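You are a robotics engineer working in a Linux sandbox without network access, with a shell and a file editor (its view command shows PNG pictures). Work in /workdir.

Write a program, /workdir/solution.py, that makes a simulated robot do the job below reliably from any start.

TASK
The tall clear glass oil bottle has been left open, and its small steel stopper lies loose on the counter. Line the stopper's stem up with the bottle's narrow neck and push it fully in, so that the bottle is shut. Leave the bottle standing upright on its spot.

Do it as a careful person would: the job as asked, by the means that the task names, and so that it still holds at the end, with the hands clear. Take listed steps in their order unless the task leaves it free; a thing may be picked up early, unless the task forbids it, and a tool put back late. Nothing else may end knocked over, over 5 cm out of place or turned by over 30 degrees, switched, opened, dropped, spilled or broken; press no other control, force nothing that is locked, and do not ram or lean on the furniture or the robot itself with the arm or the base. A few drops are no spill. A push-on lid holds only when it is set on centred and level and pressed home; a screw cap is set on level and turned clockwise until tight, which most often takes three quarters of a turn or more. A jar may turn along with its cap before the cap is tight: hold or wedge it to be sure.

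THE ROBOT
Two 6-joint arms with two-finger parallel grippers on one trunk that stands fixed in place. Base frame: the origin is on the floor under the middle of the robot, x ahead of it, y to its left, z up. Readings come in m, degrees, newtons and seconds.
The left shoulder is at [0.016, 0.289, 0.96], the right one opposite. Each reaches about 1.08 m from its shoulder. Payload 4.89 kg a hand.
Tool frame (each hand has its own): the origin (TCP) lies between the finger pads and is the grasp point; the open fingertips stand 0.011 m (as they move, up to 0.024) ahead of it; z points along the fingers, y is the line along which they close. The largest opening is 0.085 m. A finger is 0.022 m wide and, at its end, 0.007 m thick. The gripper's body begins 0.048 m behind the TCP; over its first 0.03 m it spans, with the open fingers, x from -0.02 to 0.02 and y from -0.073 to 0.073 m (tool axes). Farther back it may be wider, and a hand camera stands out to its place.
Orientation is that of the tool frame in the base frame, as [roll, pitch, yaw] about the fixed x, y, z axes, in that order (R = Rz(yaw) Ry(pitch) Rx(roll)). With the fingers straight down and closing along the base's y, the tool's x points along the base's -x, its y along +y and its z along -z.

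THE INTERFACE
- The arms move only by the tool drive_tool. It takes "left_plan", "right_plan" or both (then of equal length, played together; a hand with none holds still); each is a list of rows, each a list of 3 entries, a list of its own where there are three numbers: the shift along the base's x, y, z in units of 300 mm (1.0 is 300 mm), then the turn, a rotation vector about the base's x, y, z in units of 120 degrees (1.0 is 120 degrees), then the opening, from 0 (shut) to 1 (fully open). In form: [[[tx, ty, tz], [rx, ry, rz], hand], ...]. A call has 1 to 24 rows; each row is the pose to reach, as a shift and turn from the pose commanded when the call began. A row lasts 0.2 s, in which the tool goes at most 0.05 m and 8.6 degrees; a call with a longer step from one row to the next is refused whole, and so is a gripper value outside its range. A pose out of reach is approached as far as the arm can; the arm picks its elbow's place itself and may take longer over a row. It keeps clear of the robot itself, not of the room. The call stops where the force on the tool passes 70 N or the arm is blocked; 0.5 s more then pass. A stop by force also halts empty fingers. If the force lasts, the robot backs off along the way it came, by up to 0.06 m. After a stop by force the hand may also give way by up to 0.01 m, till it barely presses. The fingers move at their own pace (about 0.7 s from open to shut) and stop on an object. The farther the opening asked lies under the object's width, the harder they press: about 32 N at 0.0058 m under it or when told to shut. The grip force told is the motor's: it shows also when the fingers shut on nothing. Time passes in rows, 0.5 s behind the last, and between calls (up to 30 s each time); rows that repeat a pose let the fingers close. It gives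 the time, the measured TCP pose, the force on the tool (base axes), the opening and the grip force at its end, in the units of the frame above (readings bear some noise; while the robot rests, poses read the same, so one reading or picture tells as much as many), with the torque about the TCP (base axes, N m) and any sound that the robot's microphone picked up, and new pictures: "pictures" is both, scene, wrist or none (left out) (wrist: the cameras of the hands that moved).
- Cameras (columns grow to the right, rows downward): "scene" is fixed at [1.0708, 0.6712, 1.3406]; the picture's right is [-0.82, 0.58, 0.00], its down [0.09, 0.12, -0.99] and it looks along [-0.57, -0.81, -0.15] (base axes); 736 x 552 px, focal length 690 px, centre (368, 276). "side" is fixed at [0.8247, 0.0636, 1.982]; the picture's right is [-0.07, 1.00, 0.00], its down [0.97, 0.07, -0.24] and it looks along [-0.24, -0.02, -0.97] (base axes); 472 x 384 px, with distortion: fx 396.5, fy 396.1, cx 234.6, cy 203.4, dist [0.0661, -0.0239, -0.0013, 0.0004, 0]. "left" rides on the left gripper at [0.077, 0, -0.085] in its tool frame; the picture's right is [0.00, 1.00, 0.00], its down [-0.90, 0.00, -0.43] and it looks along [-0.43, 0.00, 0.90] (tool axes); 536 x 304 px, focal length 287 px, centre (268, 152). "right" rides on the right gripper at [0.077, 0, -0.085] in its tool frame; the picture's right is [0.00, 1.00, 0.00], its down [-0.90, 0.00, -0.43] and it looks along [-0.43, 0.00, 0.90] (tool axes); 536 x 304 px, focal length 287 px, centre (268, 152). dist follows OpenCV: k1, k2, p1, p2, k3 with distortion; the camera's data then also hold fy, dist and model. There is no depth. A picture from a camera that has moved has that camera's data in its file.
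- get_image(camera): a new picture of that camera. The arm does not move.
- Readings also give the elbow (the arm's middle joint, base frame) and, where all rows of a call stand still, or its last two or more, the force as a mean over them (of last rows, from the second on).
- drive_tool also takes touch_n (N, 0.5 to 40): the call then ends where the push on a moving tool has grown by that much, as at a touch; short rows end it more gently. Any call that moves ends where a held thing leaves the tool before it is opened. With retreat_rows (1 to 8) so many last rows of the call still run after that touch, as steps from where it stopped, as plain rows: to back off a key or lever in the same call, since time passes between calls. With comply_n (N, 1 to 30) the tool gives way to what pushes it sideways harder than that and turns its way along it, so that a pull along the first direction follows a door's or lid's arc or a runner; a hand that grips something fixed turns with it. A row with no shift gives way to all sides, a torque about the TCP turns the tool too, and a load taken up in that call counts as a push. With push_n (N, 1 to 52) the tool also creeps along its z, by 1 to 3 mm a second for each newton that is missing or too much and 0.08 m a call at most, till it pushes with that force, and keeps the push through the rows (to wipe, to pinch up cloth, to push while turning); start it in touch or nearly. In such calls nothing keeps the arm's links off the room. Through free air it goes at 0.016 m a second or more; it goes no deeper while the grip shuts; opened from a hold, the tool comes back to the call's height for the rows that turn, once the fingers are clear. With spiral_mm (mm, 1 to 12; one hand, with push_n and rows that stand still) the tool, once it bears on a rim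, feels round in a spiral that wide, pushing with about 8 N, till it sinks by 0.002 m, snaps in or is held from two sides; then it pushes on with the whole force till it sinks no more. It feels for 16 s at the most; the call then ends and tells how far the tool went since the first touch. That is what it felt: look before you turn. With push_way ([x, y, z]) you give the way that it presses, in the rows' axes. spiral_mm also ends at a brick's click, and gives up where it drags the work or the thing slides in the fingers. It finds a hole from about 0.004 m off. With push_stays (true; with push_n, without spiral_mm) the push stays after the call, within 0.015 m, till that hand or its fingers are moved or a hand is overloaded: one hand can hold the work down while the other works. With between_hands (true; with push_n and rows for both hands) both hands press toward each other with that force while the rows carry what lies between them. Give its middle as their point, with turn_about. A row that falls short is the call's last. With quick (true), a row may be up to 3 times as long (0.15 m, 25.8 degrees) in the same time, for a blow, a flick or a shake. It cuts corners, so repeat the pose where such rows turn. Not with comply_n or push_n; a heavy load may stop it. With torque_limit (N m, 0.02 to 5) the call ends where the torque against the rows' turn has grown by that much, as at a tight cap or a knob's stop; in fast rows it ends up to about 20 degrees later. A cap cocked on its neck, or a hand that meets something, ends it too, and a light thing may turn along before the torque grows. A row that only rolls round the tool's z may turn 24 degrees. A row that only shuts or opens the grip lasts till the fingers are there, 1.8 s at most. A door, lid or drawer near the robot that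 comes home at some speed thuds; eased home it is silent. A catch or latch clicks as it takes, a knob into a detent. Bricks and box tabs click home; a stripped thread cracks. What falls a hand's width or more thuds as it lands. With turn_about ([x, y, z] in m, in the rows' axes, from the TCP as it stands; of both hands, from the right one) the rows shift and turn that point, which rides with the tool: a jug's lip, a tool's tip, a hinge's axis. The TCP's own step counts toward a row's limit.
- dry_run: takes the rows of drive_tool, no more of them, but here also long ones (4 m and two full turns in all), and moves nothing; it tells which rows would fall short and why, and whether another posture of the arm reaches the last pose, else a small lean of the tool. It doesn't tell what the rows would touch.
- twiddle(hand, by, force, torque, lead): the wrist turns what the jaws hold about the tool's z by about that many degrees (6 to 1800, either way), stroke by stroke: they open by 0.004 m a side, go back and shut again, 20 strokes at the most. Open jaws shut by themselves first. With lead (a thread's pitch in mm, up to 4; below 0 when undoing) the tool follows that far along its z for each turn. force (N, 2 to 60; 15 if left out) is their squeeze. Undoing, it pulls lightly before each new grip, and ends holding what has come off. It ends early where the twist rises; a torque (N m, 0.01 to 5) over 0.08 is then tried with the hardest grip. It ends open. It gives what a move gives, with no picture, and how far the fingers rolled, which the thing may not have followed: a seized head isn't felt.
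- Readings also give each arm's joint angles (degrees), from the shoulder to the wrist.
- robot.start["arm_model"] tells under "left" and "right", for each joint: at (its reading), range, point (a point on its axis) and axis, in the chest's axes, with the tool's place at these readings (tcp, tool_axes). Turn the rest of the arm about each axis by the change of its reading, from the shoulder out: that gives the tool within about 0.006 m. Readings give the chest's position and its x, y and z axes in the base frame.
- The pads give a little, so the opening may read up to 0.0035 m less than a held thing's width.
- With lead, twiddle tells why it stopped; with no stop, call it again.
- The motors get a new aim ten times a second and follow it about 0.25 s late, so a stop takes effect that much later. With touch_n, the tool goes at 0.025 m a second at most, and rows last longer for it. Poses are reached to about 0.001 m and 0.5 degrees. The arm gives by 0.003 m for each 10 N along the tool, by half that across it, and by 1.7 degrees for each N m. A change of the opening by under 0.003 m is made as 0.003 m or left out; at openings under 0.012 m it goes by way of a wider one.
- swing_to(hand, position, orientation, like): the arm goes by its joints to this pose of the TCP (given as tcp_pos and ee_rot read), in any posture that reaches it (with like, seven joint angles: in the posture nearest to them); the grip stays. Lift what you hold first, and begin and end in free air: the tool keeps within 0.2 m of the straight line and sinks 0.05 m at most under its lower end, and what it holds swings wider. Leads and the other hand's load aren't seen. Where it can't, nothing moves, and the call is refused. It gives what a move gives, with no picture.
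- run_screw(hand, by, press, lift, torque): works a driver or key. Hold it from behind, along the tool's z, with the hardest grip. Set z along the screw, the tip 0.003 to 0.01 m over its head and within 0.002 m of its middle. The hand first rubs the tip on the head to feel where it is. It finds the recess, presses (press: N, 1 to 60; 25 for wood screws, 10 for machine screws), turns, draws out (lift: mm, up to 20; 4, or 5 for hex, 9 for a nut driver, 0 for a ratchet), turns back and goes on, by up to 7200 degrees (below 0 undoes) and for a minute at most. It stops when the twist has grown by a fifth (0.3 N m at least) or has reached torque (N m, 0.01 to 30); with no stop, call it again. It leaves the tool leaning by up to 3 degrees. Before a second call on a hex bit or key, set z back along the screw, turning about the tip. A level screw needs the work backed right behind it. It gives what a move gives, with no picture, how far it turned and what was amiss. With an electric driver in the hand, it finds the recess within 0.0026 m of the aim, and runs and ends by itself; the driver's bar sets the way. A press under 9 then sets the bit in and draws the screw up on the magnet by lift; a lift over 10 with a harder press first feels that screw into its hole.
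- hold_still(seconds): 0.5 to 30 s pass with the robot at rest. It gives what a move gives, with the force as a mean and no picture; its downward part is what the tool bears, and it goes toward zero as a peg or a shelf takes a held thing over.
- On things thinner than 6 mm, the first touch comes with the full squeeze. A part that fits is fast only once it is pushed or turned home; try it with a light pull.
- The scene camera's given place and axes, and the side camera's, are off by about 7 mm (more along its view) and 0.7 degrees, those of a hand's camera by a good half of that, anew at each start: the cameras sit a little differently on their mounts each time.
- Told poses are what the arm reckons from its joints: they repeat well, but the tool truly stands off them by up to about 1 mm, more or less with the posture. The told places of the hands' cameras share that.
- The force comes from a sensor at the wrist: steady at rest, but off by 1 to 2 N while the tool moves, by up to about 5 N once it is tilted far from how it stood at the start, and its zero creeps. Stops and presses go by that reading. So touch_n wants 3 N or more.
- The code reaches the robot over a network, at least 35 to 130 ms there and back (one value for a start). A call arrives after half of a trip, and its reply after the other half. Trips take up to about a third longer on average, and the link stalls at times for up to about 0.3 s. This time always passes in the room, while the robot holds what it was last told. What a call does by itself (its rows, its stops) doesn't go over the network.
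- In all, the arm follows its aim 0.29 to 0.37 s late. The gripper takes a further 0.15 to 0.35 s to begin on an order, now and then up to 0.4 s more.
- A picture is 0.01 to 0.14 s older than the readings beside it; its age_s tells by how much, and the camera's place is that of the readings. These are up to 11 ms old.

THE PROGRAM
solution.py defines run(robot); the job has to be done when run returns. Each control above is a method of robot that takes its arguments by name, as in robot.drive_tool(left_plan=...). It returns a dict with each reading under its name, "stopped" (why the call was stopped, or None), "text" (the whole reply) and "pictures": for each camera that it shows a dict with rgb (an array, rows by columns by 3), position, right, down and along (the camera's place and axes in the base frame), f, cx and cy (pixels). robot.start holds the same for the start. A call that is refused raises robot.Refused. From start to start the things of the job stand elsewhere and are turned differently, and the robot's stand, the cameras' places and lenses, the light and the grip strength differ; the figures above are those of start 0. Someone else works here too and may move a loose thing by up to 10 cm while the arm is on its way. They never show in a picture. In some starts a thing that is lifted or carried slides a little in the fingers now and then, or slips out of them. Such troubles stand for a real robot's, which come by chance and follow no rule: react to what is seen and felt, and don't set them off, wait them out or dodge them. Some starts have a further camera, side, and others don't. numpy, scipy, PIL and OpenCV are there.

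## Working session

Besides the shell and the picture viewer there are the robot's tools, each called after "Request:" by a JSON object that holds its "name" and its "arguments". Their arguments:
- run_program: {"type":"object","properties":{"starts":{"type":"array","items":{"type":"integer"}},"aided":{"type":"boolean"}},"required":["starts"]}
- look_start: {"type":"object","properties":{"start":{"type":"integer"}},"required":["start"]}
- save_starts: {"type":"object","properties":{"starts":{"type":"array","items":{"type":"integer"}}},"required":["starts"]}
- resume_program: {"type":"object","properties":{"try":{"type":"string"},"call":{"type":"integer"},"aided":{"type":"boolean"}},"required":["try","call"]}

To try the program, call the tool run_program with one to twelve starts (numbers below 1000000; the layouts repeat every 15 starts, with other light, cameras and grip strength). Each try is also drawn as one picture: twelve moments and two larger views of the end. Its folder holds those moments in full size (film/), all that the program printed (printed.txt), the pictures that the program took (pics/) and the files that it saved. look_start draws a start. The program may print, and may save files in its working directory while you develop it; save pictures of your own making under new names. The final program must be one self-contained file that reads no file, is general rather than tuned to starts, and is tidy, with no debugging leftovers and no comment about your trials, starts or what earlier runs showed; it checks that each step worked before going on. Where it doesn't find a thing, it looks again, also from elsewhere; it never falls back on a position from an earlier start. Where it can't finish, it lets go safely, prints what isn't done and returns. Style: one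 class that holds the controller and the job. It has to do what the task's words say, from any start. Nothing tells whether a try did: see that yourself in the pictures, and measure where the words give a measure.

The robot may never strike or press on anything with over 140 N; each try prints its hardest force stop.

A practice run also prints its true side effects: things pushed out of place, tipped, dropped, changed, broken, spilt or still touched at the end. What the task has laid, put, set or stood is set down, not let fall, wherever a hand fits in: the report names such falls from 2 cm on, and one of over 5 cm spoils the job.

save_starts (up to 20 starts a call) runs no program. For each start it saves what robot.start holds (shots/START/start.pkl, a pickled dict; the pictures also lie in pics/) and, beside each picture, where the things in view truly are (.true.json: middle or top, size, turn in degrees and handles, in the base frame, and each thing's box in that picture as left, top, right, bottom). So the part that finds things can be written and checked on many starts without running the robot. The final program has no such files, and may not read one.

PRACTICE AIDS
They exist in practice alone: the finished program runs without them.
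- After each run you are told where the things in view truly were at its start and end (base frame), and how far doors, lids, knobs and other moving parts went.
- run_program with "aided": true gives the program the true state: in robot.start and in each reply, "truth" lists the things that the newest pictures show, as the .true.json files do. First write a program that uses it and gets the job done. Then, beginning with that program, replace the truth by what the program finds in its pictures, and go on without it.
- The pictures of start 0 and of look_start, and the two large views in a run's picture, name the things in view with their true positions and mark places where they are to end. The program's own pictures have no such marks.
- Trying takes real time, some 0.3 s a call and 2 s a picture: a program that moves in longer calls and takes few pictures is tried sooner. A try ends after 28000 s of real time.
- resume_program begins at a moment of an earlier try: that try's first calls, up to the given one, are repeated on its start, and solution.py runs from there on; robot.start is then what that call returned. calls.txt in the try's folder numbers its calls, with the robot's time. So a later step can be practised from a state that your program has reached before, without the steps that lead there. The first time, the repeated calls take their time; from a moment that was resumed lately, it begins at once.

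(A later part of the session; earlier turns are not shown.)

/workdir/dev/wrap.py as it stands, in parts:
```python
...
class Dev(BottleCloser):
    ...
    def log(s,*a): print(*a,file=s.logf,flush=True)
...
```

Request:
{"name": "run_program", "arguments": {"starts": [53,54,55,56,57,58,59,60], "aided": true}}

```text
start 53: the program ran to its end; ended at 260 s after 121 calls; force stops 0; side effects: none; picture: runs/030_start53/film.png
truly, at the start (base frame, m): glass oil bottle middle [0.868, 0.06, 1.048], turned 160.0 degrees
truly, at the end (base frame, m): glass oil bottle middle [0.87, 0.072, 1.048], turned 145.0 degrees; oil bottle stopper middle [0.87, 0.072, 1.197], turned -58.0 degrees
truly, parts that move: cutlery drawer slides from 0 (shut) to 420 (open) mm: 0 at the start, 0 to 0 on the way, 0 at the end; kitchen scale tare button slides from 0 (shut) to 2 (open) mm: -0 at the start, -0 to -0 on the way, -0 at the end
Trying again: TEST drop.
landed [0.833, -0.023, 0.922] 116
Trying again: the fingers don't hold the stopper by its cap.
The bottle is shut.

start 54: the program ran to its end; ended at 281 s after 119 calls; force stops 0; side effects: none; picture: runs/030_start54/film.png
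truly, at the start (base frame, m): glass oil bottle middle [0.952, 0.051, 1.048], turned -59.0 degrees
truly, at the end (base frame, m): glass oil bottle middle [0.953, 0.062, 1.048], turned -80.0 degrees; oil bottle stopper middle [0.953, 0.062, 1.197], turned -99.0 degrees
truly, parts that move: cutlery drawer slides from 0 (shut) to 420 (open) mm: 0 at the start, 0 to 0 on the way, 0 at the end; kitchen scale tare button slides from 0 (shut) to 2 (open) mm: -0 at the start, -0 to -0 on the way, -0 at the end; linen drawer slides from 0 (shut) to 420 (open) mm: 0 at the start, 0 to 0 on the way, 0 at the end
Trying again: TEST drop.
landed [0.905, 0.052, 0.946] 0
The bottle is shut.

start 55: the program ran to its end; ended at 296 s after 108 calls; force stops 0; side effects: none; picture: runs/030_start55/film.png
truly, at the start (base frame, m): glass oil bottle middle [0.933, 0.002, 1.048], turned 110.0 degrees
truly, at the end (base frame, m): glass oil bottle middle [0.939, 0.012, 1.048], turned 89.0 degrees; oil bottle stopper middle [0.939, 0.012, 1.197], turned -73.0 degrees
truly, parts that move: cutlery drawer slides from 0 (shut) to 420 (open) mm: 0 at the start, 0 to 0 on the way, 0 at the end; kitchen scale tare button slides from 0 (shut) to 2 (open) mm: -0 at the start, -0 to -0 on the way, -0 at the end; linen drawer slides from 0 (shut) to 420 (open) mm: 0 at the start, 0 to 0 on the way, 0 at the end
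Trying again: TEST drop.
landed [0.885, 0.009, 0.946] 0
The bottle is shut.

start 56: the program ran to its end; ended at 221 s after 85 calls; force stops 0; side effects: none; picture: runs/030_start56/film.png
truly, at the start (base frame, m): glass oil bottle middle [0.979, 0.01, 1.048], turned -87.0 degrees
truly, at the end (base frame, m): glass oil bottle middle [0.994, 0.011, 1.048], turned -114.0 degrees; oil bottle stopper middle [0.994, 0.011, 1.197], turned -34.0 degrees
truly, parts that move: cutlery drawer slides from 0 (shut) to 420 (open) mm: 0 at the start, 0 to 0 on the way, 0 at the end; kitchen scale tare button slides from 0 (shut) to 2 (open) mm: -0 at the start, -0 to -0 on the way, -0 at the end; linen drawer slides from 0 (shut) to 420 (open) mm: 0 at the start, 0 to 0 on the way, 0 at the end
Trying again: TEST drop.
landed [0.941, 0.02, 0.922] 116
The bottle is shut.

start 57: the program ran to its end; ended at 575 s after 193 calls; force stops 0; side effects: none; picture: runs/030_start57/film.png
truly, at the start (base frame, m): glass oil bottle middle [0.905, 0.188, 1.048], turned 83.0 degrees
truly, at the end (base frame, m): glass oil bottle middle [0.901, 0.188, 1.048], turned 75.0 degrees
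truly, parts that move: cutlery drawer slides from 0 (shut) to 420 (open) mm: 0 at the start, 0 to 0 on the way, 0 at the end; kitchen scale tare button slides from 0 (shut) to 2 (open) mm: -0 at the start, -0 to -0 on the way, -0 at the end; linen drawer slides from 0 (shut) to 420 (open) mm: 0 at the start, 0 to 0 on the way, 0 at the end; dial turns from 0 (shut) to 355 (open) degrees: 0 at the start, 0 to 0 on the way, 0 at the end
Trying again: TEST drop.
landed [0.921, 0.154, 0.924] 110
Trying again: neither hand can reach the stopper.
Trying again: neither hand can reach the stopper.
Trying again: neither hand can reach the stopper.
Trying again: neither hand can reach the stopper.
Trying again: neither hand can reach the stopper.
Trying again: neither hand can reach the stopper.
Trying again: neither hand can reach the stopper.
Trying again: neither hand can reach the stopper.
Trying again: neither hand can reach the stopper.
Trying again: neither hand can reach the stopper.
Trying again: neither hand can reach the stopper.
Trying again: neither hand can reach the stopper.
Not done: the stopper isn't seen to be home on the neck.

start 58: the program ran to its end; ended at 215 s after 83 calls; force stops 0; side effects: none; picture: runs/030_start58/film.png
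truly, at the start (base frame, m): glass oil bottle middle [0.938, 0.022, 1.048], turned 90.0 degrees
truly, at the end (base frame, m): glass oil bottle middle [0.938, 0.022, 1.048], turned 90.0 degrees
truly, parts that move: cutlery drawer slides from 0 (shut) to 420 (open) mm: 0 at the start, 0 to 0 on the way, 0 at the end; kitchen scale tare button slides from 0 (shut) to 2 (open) mm: -0 at the start, -0 to -0 on the way, -0 at the end; dial turns from 0 (shut) to 355 (open) degrees: 0 at the start, 0 to 0 on the way, 0 at the end; mixing drawer slides from 0 (shut) to 420 (open) mm: 0 at the start, 0 to 0 on the way, 0 at the end
Giving up: the stopper isn't seen within reach.
Not done: the stopper isn't seen to be home on the neck.

start 59: the program ran to its end; ended at 184 s after 87 calls; force stops 1, the hardest at 75 N; side effects: none; picture: runs/030_start59/film.png
truly, at the start (base frame, m): glass oil bottle middle [0.891, 0.068, 1.048], turned 17.0 degrees
truly, at the end (base frame, m): glass oil bottle middle [0.891, 0.068, 1.048], turned 17.0 degrees; oil bottle stopper middle [0.891, 0.068, 1.197], turned 93.0 degrees
truly, parts that move: cutlery drawer slides from 0 (shut) to 420 (open) mm: 0 at the start, 0 to 0 on the way, 0 at the end; kitchen scale tare button slides from 0 (shut) to 2 (open) mm: -0 at the start, -0 to -0 on the way, -0 at the end
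Trying again: stopped in row 24 (left hand): the force on the tool passed its limit at 75 N (the readings are from after the stop); the commanded pose is now the measured one.
landed [0.751, -0.056, 0.927] 99
The bottle is shut.

start 60: the program ran to its end; ended at 157 s after 66 calls; force stops 0; side effects: oil bottle was pushed out of place; picture: runs/030_start60/film.png
truly, at the start (base frame, m): glass oil bottle middle [0.887, 0.124, 1.048], turned 52.0 degrees
truly, at the end (base frame, m): glass oil bottle middle [0.899, 0.145, 1.048], turned 21.0 degrees; oil bottle stopper middle [0.899, 0.145, 1.197], turned -154.0 degrees
truly, parts that move: cutlery drawer slides from 0 (shut) to 420 (open) mm: 0 at the start, 0 to 0 on the way, 0 at the end; kitchen scale tare button slides from 0 (shut) to 2 (open) mm: -0 at the start, -0 to -0 on the way, -0 at the end; linen drawer slides from 0 (shut) to 420 (open) mm: 0 at the start, 0 to 0 on the way, 0 at the end
Trying again: TEST drop.
landed [0.807, 0.096, 0.922] 116
The bottle is shut.
```

```bash
cd /workdir; python3 dev/st.py 'runs/030_*' | cut -c1-200; for s in 53 54 55 56 57 60; do echo == $s; python3 - <<EOF
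import re
last=None
for l in open('runs/030_start$s/log.txt'):
    if l.startswith('pic '):
        m=re.search(r'\[\((\[[^\]]*1.048\], [-\d.]+)',l)
        if m and m.group(1)!=last: last=m.group(1); print('  ',l.split()[1],last,end='')
    elif l.split()[0] in('pick','nudge','set_down','carry'): print(' |',l.split()[0],end='')
print()
EOF
done; grep -v "^ drive" runs/030_start58/log.txt | grep "likeliest\|true_st\|find_b" | cut -c1-130; grep -o "conf=[-0-9.]*" runs/030_start58/log.txt; grep -B3 -A1 "passed its limit" runs/030_start59/log.txt | cut -c1-200
```

```text
030_start53 S0.44 a0.46 S0.54 a0.71 SLIP x:pick S0.58 a0.57 n2.7 h0.52 n2.7 h0.57 P1! n2.7 h0.51 P12 N0.65/16.4
030_start54 S0.42 a0.51 S0.38 nudge S0.59 a0.56 n2.5 h0.62 P9! n2.5 h0.61 P5 N0.69/16.3
030_start55 S0.46 a0.58 S0.49 nudge S0.51 nudge S0.48 a0.55 n2.7 h0.63 P4 N0.72/15.8
030_start56 S0.41 a0.54 S0.67 nudge S0.56 a0.55 n2.8 h0.57 P2 N0.64/16.3
030_start57 S0.50 a0.55 S0.64 nudge S0.50 x:plan_nudge nudge x:nudge S0.44 x:plan_nudge nudge x:nudge S0.42 x:plan_nudge nudge x:nudge S0.45 x:plan_nudge nudge x:nudge S0.29 S0.56 x:plan_nudge nudge x
030_start58 S0.35 S0.25 S0.17 S0.20 S0.28 S0.20
030_start59 S0.47 a0.54 S0.63 a0.45 n2.2 h0.67 P8! n2.5 h0.63 P1 N0.69/16.0
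030_start60 S0.40 a0.50 S0.65 a0.49 n2.3 h0.65 P1 N0.68/16.3
== 53
   0 [0.868, 0.06, 1.048], 160.0 | pick   7 [0.87, 0.072, 1.048], 145.0 | pick | pick | carry
== 54
   0 [0.952, 0.051, 1.048], -59.0 | pick   7 [0.954, 0.062, 1.048], -81.0 | nudge | pick | carry   21 [0.953, 0.062, 1.048], -80.0
== 55
   0 [0.933, 0.002, 1.048], 110.0 | pick   7 [0.939, 0.012, 1.048], 89.0 | nudge | nudge | pick | carry
== 56
   0 [0.979, 0.01, 1.048], -87.0 | pick   7 [0.994, 0.011, 1.048], -114.0 | nudge | pick | carry
== 57
   0 [0.905, 0.188, 1.048], 83.0 | pick   7 [0.906, 0.189, 1.048], 84.0 | nudge   11 [0.901, 0.188, 1.048], 75.0 | nudge | nudge | nudge | nudge | nudge | nudge | nudge | nudge | nudge | nudge | nudge | nudge
== 60
   0 [0.887, 0.124, 1.048], 52.0 | pick   7 [0.899, 0.145, 1.048], 21.0 | pick | carry
find_bottle ((v2 v3)) -> ([0.937  0.0187 1.182 ] 0.9517)  [0.5s]
likeliest_spot ((v2 v3) [0.937  0.0187 1.182 ] ()) -> [ 0.896 -0.072  0.929]  [0.1s]
true_stopper ((v4 v5) ({centre=[ 0.8993 -0.069   0.9242] rot=z[0.005 0.011 1.   ] score=0.3759} {centre=[ 0.8993 -0.069   0.9242] 
find_bottle ((v6 v7)) -> ([0.9377 0.0183 1.182 ] 0.9482)  [0.3s]
likeliest_spot ((v6 v7) [0.9377 0.0183 1.182 ] ([ 0.896 -0.072  0.929])) -> [1.028 0.012 0.929]  [0.0s]
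true_stopper ((v8 v9) ({centre=[1.0418 0.012  0.9612] rot=z[ 0.045 -0.617 -0.786] score=0.3628} {centre=[1.0394 0.0173 0.938 ] rot
find_bottle ((v10 v11)) -> ([0.9379 0.0194 1.182 ] 0.8667)  [0.4s]
likeliest_spot ((v10 v11) [0.87  0.    0.934] ([ 0.896 -0.072  0.929] [1.028 0.012 0.929])) -> [ 0.732 -0.232  0.929]  [0.1s]
true_stopper ((v12 v13) ({centre=[ 0.7171 -0.2342  0.9615] rot=z[ 0.022 -0.87  -0.492] score=0.2813} {centre=[ 0.7024 -0.2076  0.9
find_bottle ((v14 v15)) -> ([0.932  0.0173 1.182 ] 0.3738)  [0.3s]
likeliest_spot ((v14 v15) [ 0.87  -0.3    0.934] ([ 0.896 -0.072  0.929] [1.028 0.012 0.929] [ 0.732 -0.232  0.929])) -> [ 1.032 -
true_stopper ((v16 v17) ({centre=[ 1.0307 -0.1957  0.9418] rot=z[ 0.393 -0.848 -0.357] score=0.3866} {centre=[ 1.0123 -0.1909  0.9
find_bottle ((v18 v19)) -> ([0.9218 0.0293 1.182 ] 0.5016)  [0.4s]
likeliest_spot ((v18 v19) [0.87  0.3   0.934] ([ 0.896 -0.072  0.929] [1.028 0.012 0.929] [ 0.732 -0.232  0.929] [ 1.032 -0.164  0
true_stopper ((v20 v21) ({centre=[1.0291 0.3867 0.9717] rot=z[ 0.637  0.314 -0.704] score=0.3811} {centre=[1.0556 0.4084 0.9522] r
find_bottle ((v22 v23)) -> ([0.9379 0.0183 1.182 ] 0.944)  [0.3s]
likeliest_spot ((v22 v23) [0.9379 0.0183 1.182 ] ([ 0.896 -0.072  0.929] [1.028 0.012 0.929] [ 0.732 -0.232  0.929] [ 1.032 -0.164
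true_stopper ((v24 v25) ({centre=[0.7003 0.1881 0.979 ] rot=z[ 0.387 -0.656 -0.648] score=0.3234} {centre=[0.7059 0.1798 0.9495] r
conf=0.354
conf=0.251
conf=0.175
conf=0.199
conf=0.278
conf=0.199
 drive left 1  45.6 [0.8445, -0.0652, 0.9387] [180.0, -49.9, -39.9] F [1.7, 0.6, 0.1] w 0.0292  
 drive left 3  47.0 [0.8446, -0.0651, 0.9688] [180.0, -49.9, -39.9] F [1.2, 0.9, 0.0] w 0.0292  
pick ({centre=[ 0.8482 -0.0705  0.9235] rot=z[-0.001  0.011  1.   ] score=0.4958} {hand=left tcp=[ 0.8441 -0.067   0.9387] rot=z[ 0.587 -0.492 -0.643] before=[ 18.  43.   0.  79. 170.  73. 166.] cost=
 drive left 24  57.1 [0.792, -0.036, 0.9393] [-176.4, 17.8, -162.8] F [0.9, -5.7, 13.6] w 0.0 stopped in row 24 (left hand): the force on the tool passed its limit  
 drive left 1  59.1 [0.7929, -0.0362, 0.9392] [-176.6, 17.7, -163.0] F [0.0, 0.3, -0.1] w 0.0552  
```

```bash
cd /workdir; wc -l dev/main.py; sed -n 1,330p dev/main.py
```

```text
1093 dev/main.py
"""Shut the oil bottle: pick up its steel stopper, line it up with the neck and press it home.

One hand carries the stopper; the other hand's camera watches stopper and neck from the side.
Things are found by fitting their outlines to the pictures. Lengths are in m, angles in degrees.
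"""
import itertools
from types import SimpleNamespace

import cv2
import numpy as np
from scipy.spatial.distance import cdist
from scipy.spatial.transform import Rotation

OTHER = {"left": "right", "right": "left"}
INWARD = {"left": -1, "right": 1}
UP = np.array([0.0, 0.0, 1.0])

# The counter: its height, the stretch of it that is searched, and the parts that get a look of their own.
COUNTER = 0.914
COUNTER_X = (0.62, 1.30)
COUNTER_Y = (-0.60, 0.60)
COUNTER_PARTS = np.array([[0.87, y, COUNTER + 0.02] for y in (0, -0.3, 0.3)])

# The bottle: radius over height, and the steel ring under its lip.
BOTTLE_HEIGHT = 0.268
NECK_RADIUS = 0.0117
BOTTLE_PROFILE = ([0.0, 0.14, 0.202, BOTTLE_HEIGHT], [0.030, 0.030, NECK_RADIUS, NECK_RADIUS])
RING_RADIUS, RING_DROP = 0.0145, 0.021

# The stopper: a hollow cap with a bent spout. Its frame lies in the middle of the cap, with z
# toward the spout and x the way the spout bends.
CAP_RADIUS, TOP_RADIUS, MOUTH_RADIUS, CAP_HEIGHT = 0.0149, 0.0141, 0.0125, 0.0205
SPOUT_RADIUS = 0.00285
SPOUT = np.array([[0, 0, CAP_HEIGHT / 2], [0, 0, 0.0318], [0.0084, 0, 0.0518]])
OUTLINE_PARTS = np.repeat(np.eye(4), [36, 10, 10, 26], axis=1)  # near rim, far rim, sides, spout
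RESTING_DOUBT = ([10, 20, 65, 88], [0, 0.3, 0.1, 0])  # over its tilt: it can't rest half tipped
SEATED_DEPTH = 0.0165
HOVER, LOWERING = 0.025, 0.06

# The hand.
FULL_OPENING = 0.085
READY = 0.65
FINGER_REACH, FINGER_HALF_WIDTH = 0.024, 0.011
FINGER_BALLS = 5
SHOULDER, ARM_REACH = np.array([0.016, 0.289]), 1.08

# The least match at which a thing counts as seen.
SEEN = SimpleNamespace(pads=0.8, bottle=0.62, neck=1.4, loose=0.36, again=0.28, held=0.35, seated=0.52)

# Each round of seating: the headings of its two views, the doubt about the neck's place, the most touches.
SEATING_ROUNDS = (((65, 5), 0.0011, 8), ((0, 50), 0.0016, 14), ((60, 15), 0.0022, 22))
ATTEMPTS = 14


def unit(vectors):
    return vectors / np.maximum(np.linalg.norm(vectors, axis=-1, keepdims=True), 1e-9)


def dot(a, b):
    return np.sum(a * b, axis=-1, keepdims=True)


def angle(a, b):
    return np.degrees(np.arccos(np.clip(dot(unit(a), unit(b))[..., 0], -1, 1)))


def combinations(*ranges):
    return [grid.ravel() for grid in np.meshgrid(*ranges, indexing="ij")]


def frames(heading, tilt, roll):
    """Frames whose z leans from the vertical by tilt toward heading, rolled about that z."""
    angles = np.stack(np.broadcast_arrays(heading, tilt, roll), axis=-1)
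    return Rotation.from_euler("ZYZ", angles, degrees=True).as_matrix()


def hand_frames(leans):
    """Tool frames that point downward in all ways, with the pads' line leaning by one of leans."""
    angles = combinations(np.arange(0, 360, 5), leans, np.arange(115, 246, 5))
    rots = Rotation.from_euler("ZXY", np.column_stack(angles), degrees=True).as_matrix()
    return rots[rots[:, 0, 2] > -0.3]


def climb(score, start, spread, rounds=8, count=160):
    """Maximise a score that rates many guesses at once (cross-entropy method)."""
    rng = np.random.default_rng(0)
    best = mean = np.array(start, float)
    cov = np.diag(np.square(spread))
    for _ in range(rounds):
        guesses = rng.multivariate_normal(mean, cov, count, method="eigh", check_valid="ignore")
        guesses[0] = best
        scores = score(guesses)
        elite = guesses[np.argsort(-scores)[:count // 8]]
        cov = 0.3 * cov + 0.7 * (elite - mean).T @ (elite - mean) / len(elite)
        best, mean = elite[0], elite.mean(axis=0)
    return best, scores.max()


class BottleCloser:
    """The controller and the job. A step that doesn't work out raises RuntimeError."""

    def __init__(self, robot):
        self.robot = robot
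        self.state = robot.start
        self.opening = dict.fromkeys(OTHER, 1.0)
        self.lens = {}
        for hand in OTHER:
            picture, (tcp, rot) = robot.start["pictures"][hand], self.pose(hand)
            axes = np.array([picture["right"], picture["down"], picture["along"]]).T
            self.lens[hand] = SimpleNamespace(
                place=(picture["position"] - tcp) @ rot, axes=rot.T @ axes, error=np.zeros(3))
        self.lip = None
        self.stations = {}
        self.first_views = [None, None]
        self.free_spot = None
        self.tried = []
        self.grip = None
        self.seater = None
        self.pressed_home = False

    # ---------------------------------------------------------------- arm model

    def pose(self, hand, state=None):
        state = state or self.state
        rot = Rotation.from_euler("xyz", state[f"{hand}_ee_rot"], degrees=True)
        return np.array(state[f"{hand}_tcp_pos"]), rot.as_matrix()

    def joints(self, hand):
        return np.array(self.state[f"{hand}_joint angles"])

    def limits(self, hand):
        """The joints' ranges, less a margin, with the elbow and the wrist never stretched."""
        low, high = np.array(self.robot.start["arm_model"][hand]["range"]).T
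        low, high = np.minimum(low + 4, high), np.maximum(high - 4, low)
        low[3], low[5], high[5] = 14, 14, 166
        return low, high

    def chain(self, hand, joints):
        """The tool's place and axes, and the joints' points and axes, for many postures."""
        start = self.robot.start
        model = start["arm_model"][hand]
        rot = np.tile(np.transpose(start["chest axes"]), (len(joints), 1, 1))
        origin = np.array(start["chest position"])
        points, axes = [], []
        for point, axis, turn in zip(model["point"], model["axis"], (joints - model["at"]).T):
            points.append(origin + rot @ point)
            axes.append(rot @ axis)
            rot = rot @ Rotation.from_rotvec(np.outer(turn, axis), degrees=True).as_matrix()
            origin = points[-1] - rot @ point
        return (origin + rot @ model["tcp"], rot @ np.transpose(model["tool_axes"]),
                np.stack(points, axis=1), np.stack(axes, axis=1))

    def solve(self, hand, tcps, rots):
        """Postures for many tool poses, and which of them are truly reached."""
        low, high = self.limits(hand)
        joints = np.tile([20.0, 25, 0, 80, 130, 90, 0], (len(tcps), 1))
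        for _ in range(16):
            tcp, rot, points, axes = self.chain(hand, joints)
            error = np.hstack([tcps - tcp, 0.3 * (rots[:, :, 2] - rot[:, :, 2])])
            rates = np.concatenate([np.cross(axes, tcp[:, None] - points),
                                    0.3 * np.cross(axes, rot[:, None, :, 2])], axis=2)
            normal = rates @ rates.transpose(0, 2, 1) + 1e-4 * np.eye(7)
            step = np.degrees(np.linalg.solve(normal, rates @ error[..., None])[..., 0])
            step /= np.maximum(1, np.abs(step).max(axis=1, keepdims=True) / 25)
            joints = np.clip(joints + step, low, high)
        roll = Rotation.from_matrix(rots @ rot.transpose(0, 2, 1)).as_rotvec(degrees=True)
        joints[:, 6] += dot(roll, axes[:, 6])[:, 0]
        return joints, (np.linalg.norm(error, axis=1) < 1e-3) & (np.abs(joints[:, 6]) < high[6])

    def balls(self, hand, joints, opening):
        """Balls that cover the fingers (they come first), the rest of the hand and the arm."""
        half = max(opening * FULL_OPENING / 2, CAP_RADIUS)
        tool = [(0, 0, 0.010, 0.018)]
        for y, z, radius in ((half + 0.002, 0.010, 0.013), (half + 0.004, -0.012, 0.014),
                             (half / 2 + 0.028, -0.038, 0.018), (half / 4 + 0.045, -0.068, 0.020),
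                             (0.022, -0.072, 0.024)):
            tool += [(0, y, z, radius), (0, -y, z, radius)]
        tool += [(0, 0, z, 0.042) for z in (-0.11, -0.15, -0.19)]
        tool += [(0.08, 0, -0.10, 0.032), (0.05, 0, -0.11, 0.02), (0, 0, -0.242, 0.058)]
        tool = np.array(tool)
        tcp, rot, points, _ = self.chain(hand, joints)
        centres = [tcp[:, None] + tool[:, :3] @ rot.transpose(0, 2, 1)]
        for a, b, count in ((3, 4, 6), (4, 5, 2), (5, 6, 1)):
            share = np.arange(count)[:, None] / count
            centres.append(points[:, None, a] * (1 - share) + points[:, None, b] * share)
        return np.concatenate(centres, axis=1), np.r_[tool[:, 3], np.full(6, 0.058), 0.071, 0.06, 0.06]

    def gaps(self, hand, joints, opening):
        """Free room round each ball: to the counter, to the bottle and to the other arm."""
        centres, radii = self.balls(hand, joints, opening)
        level = COUNTER + (BOTTLE_HEIGHT if self.lip is None else 0)
        counter = np.maximum(centres[..., 2] - level, COUNTER_X[0] - centres[..., 0])
        bottle = np.ones_like(counter)
        if self.lip is not None:
            offset = centres - self.lip
            glass = np.interp(offset[..., 2] + BOTTLE_HEIGHT - radii / 2, *BOTTLE_PROFILE)
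            aside = np.maximum(np.linalg.norm(offset[..., :2], axis=-1) - glass, 0)
            bottle = np.hypot(aside, np.maximum(offset[..., 2], 0))
        other = OTHER[hand]
        theirs, their_radii = self.balls(other, self.joints(other)[None], self.opening[other])
        arm = (cdist(centres.reshape(-1, 3), theirs[0]) - their_radii).min(axis=1) - 0.01
        return np.stack([counter, bottle, arm.reshape(counter.shape)], axis=-1) - radii[:, None]

    # ---------------------------------------------------------------- motion

    def drive(self, hand, rows, **options):
        """Play rows of shift and turn; tell whether they ran to their end."""
        plan = [[(shift / 0.3).tolist(), (turn / 120).tolist(), self.opening[hand]]
                for shift, turn in rows]
        self.state = self.robot.drive_tool(**{f"{hand}_plan": plan}, **options)
        return not self.state["stopped"]

    def shift(self, hand, offset, turn=np.zeros(3), step=0.02, **options):
        """Go straight by offset and turn; tell whether the move ran to its end."""
        count = int(max(np.linalg.norm(offset) / step, np.linalg.norm(turn) / 4)) + 1
        shares = np.linspace(0, 1, min(count, 24) + 1)[1:]
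        return self.drive(hand, [(offset * s, turn * s) for s in shares], **options)

    def move(self, hand, tcp, rot, **options):
        """Go straight to a pose near by."""
        now, now_rot = self.pose(hand)
        turn = Rotation.from_matrix(rot @ now_rot.T).as_rotvec(degrees=True)
        return self.shift(hand, tcp - now, turn, **options)

    def set_fingers(self, hand, opening):
        self.opening[hand] = opening
        self.shift(hand, np.zeros(3))

    @staticmethod
    def way_back(rots):
        """The shift that takes the fingers off what is before them: backward, but never down."""
        return np.maximum(-0.07 * rots[..., 2], [-1, -1, 0])

    def draw_back(self, hand):
        if not self.shift(hand, self.way_back(self.pose(hand)[1]), touch_n=10):
            raise RuntimeError(f"the {hand} hand met something as it drew back")

    def route(self, hand, goal):
        """A short curve through joint space from the present posture to goal that stays clear."""
        start, opening = self.joints(hand), self.opening[hand]
        low, high = self.limits(hand)

        def curves(bends, count):
            t = np.linspace(0, 1, count)[:, None]
            first = np.clip((2 * start + goal) / 3 + bends[:, :7], low, high)[:, None]
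            second = np.clip((start + 2 * goal) / 3 + bends[:, 7:], low, high)[:, None]
            return (1 - t) ** 3 * start + 3 * t * (1 - t) * ((1 - t) * first + t * second) + t ** 3 * goal

        def room(paths):
            gaps = self.gaps(hand, paths.reshape(-1, 7), opening)
            return gaps.min(axis=1).reshape(len(paths), -1, 3)

        wanted = np.minimum([0.04, 0.025, 0.025], room(np.array([[start, goal]]))[0].min(axis=0))

        def merit(bends):
            paths = curves(bends, 24)
            tcps = self.chain(hand, paths.reshape(-1, 7))[0].reshape(len(paths), -1, 3)
            length = np.linalg.norm(np.diff(tcps, axis=1), axis=2).sum(axis=1)
            lack = np.maximum(wanted - room(paths), 0).sum(axis=2)
            return -length - 3e-4 * np.linalg.norm(bends, axis=1) - 30 * lack.max(axis=1) - lack.sum(axis=1)

        for spread in (0, 10, 25, 45):
            bends = np.zeros(14)
            if spread:
                bends = climb(merit, bends, np.full(14, spread), rounds=10, count=128)[0]
            path = curves(bends[None], 300)
            if np.all(room(path)[0].min(axis=0) > wanted - np.maximum(0.25 * wanted, 0.003)):
                return path[0]
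        raise RuntimeError(f"there is no clear way for the {hand} arm")

    def travel(self, hand, goal, step=0.035, slack=0.01):
        """Take the arm through free air to the posture goal; near the counter it ends gently."""
        tcps, rots, _, _ = self.chain(hand, self.route(hand, goal))
        turns = Rotation.from_matrix(rots[1:] @ rots[:-1].transpose(0, 2, 1)).magnitude()
        rows = np.cumsum(np.maximum(np.linalg.norm(np.diff(tcps, axis=0), axis=1) / step,
                                    np.degrees(turns) / 6))
        marks = 1 + np.searchsorted(rows, np.linspace(0, rows[-1], int(rows[-1]) + 2)[1:])
        brisk = len(marks) - (3 if tcps[-1, 2] < COUNTER + 0.15 else 0)
        parts = [(marks[first:min(first + 24, brisk)], {}) for first in range(0, brisk, 24)]
        if brisk < len(marks):
            parts.append((marks[-3:], {"touch_n": 10}))
        for part, options in parts:
            now, now_rot = self.pose(hand)
            turns = Rotation.from_matrix(rots[part] @ now_rot.T).as_rotvec(degrees=True)
            if not self.drive(hand, zip(tcps[part] - now, turns), **options):
                raise RuntimeError(self.state["stopped"])
        if np.linalg.norm(self.pose(hand)[0] - tcps[-1]) > slack:
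            raise RuntimeError(f"the {hand} arm fell short of its goal")

    def aim_camera(self, hand, target, heading, dip, distance, unlike=None):
        """Point a hand's camera at target from as near the wanted direction as the arm allows.

        With unlike, the direction has to differ from that of an earlier view.
        """
        headings, dips, distances, rolls = combinations(
            heading + np.arange(-50, 51, 10), dip + np.arange(-20, 21, 10),
            distance * np.array([1, 1.2, 1.5]), np.arange(0, 360, 45))
        cameras = frames(headings, 90 + dips, rolls)
        sights = cameras[:, :, 2]
        rots = cameras @ self.lens[hand].axes.T
        eyes = target - distances[:, None] * sights
        joints, usable = self.solve(hand, eyes - rots @ self.lens[hand].place, rots)
        usable &= self.gaps(hand, joints, self.opening[hand]).min(axis=(1, 2)) > 0.02
        if unlike is not None:
            usable &= angle(sights, target - unlike.eye) > 28
        if self.lip is not None:
            line = eyes[:, None] + np.linspace(0, 1, 30)[:, None] * (target - eyes)[:, None] - self.lip
            aside = np.linalg.norm(line[..., :2], axis=2)
            through_bottle = (aside < np.minimum(aside[:, -1:] - 0.003, 0.045)) & (line[..., 2] < 0)
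            usable &= ~through_bottle.any(axis=1)
        if not usable.any():
            raise RuntimeError(f"the {hand} camera can't get a view")
        cost = (np.abs(headings - heading) + 1.5 * np.abs(dips - dip) + 80 * (distances / distance - 1)
                + 15 * np.abs(np.cos(np.radians(rolls)))
                + 0.05 * np.abs(joints - self.joints(hand)).max(axis=1))
        self.travel(hand, joints[usable][cost[usable].argmin()], slack=0.2 * distance)

    def look_twice(self, hand, target, headings, dips, distance):
        """Two pictures of target from different directions, by the same hand."""
        views = [None]
        for heading, dip in zip(headings, dips):
            self.aim_camera(hand, target, INWARD[hand] * heading, dip, distance, unlike=views[-1])
            views.append(self.picture(hand))
        return views[1:]

    # ---------------------------------------------------------------- pictures

    def picture(self, camera):
        shot = self.robot.get_image(camera=camera)["pictures"][camera]
        return self.view(shot, shot["position"] + self.pose(camera)[1] @ self.lens[camera].error)
```

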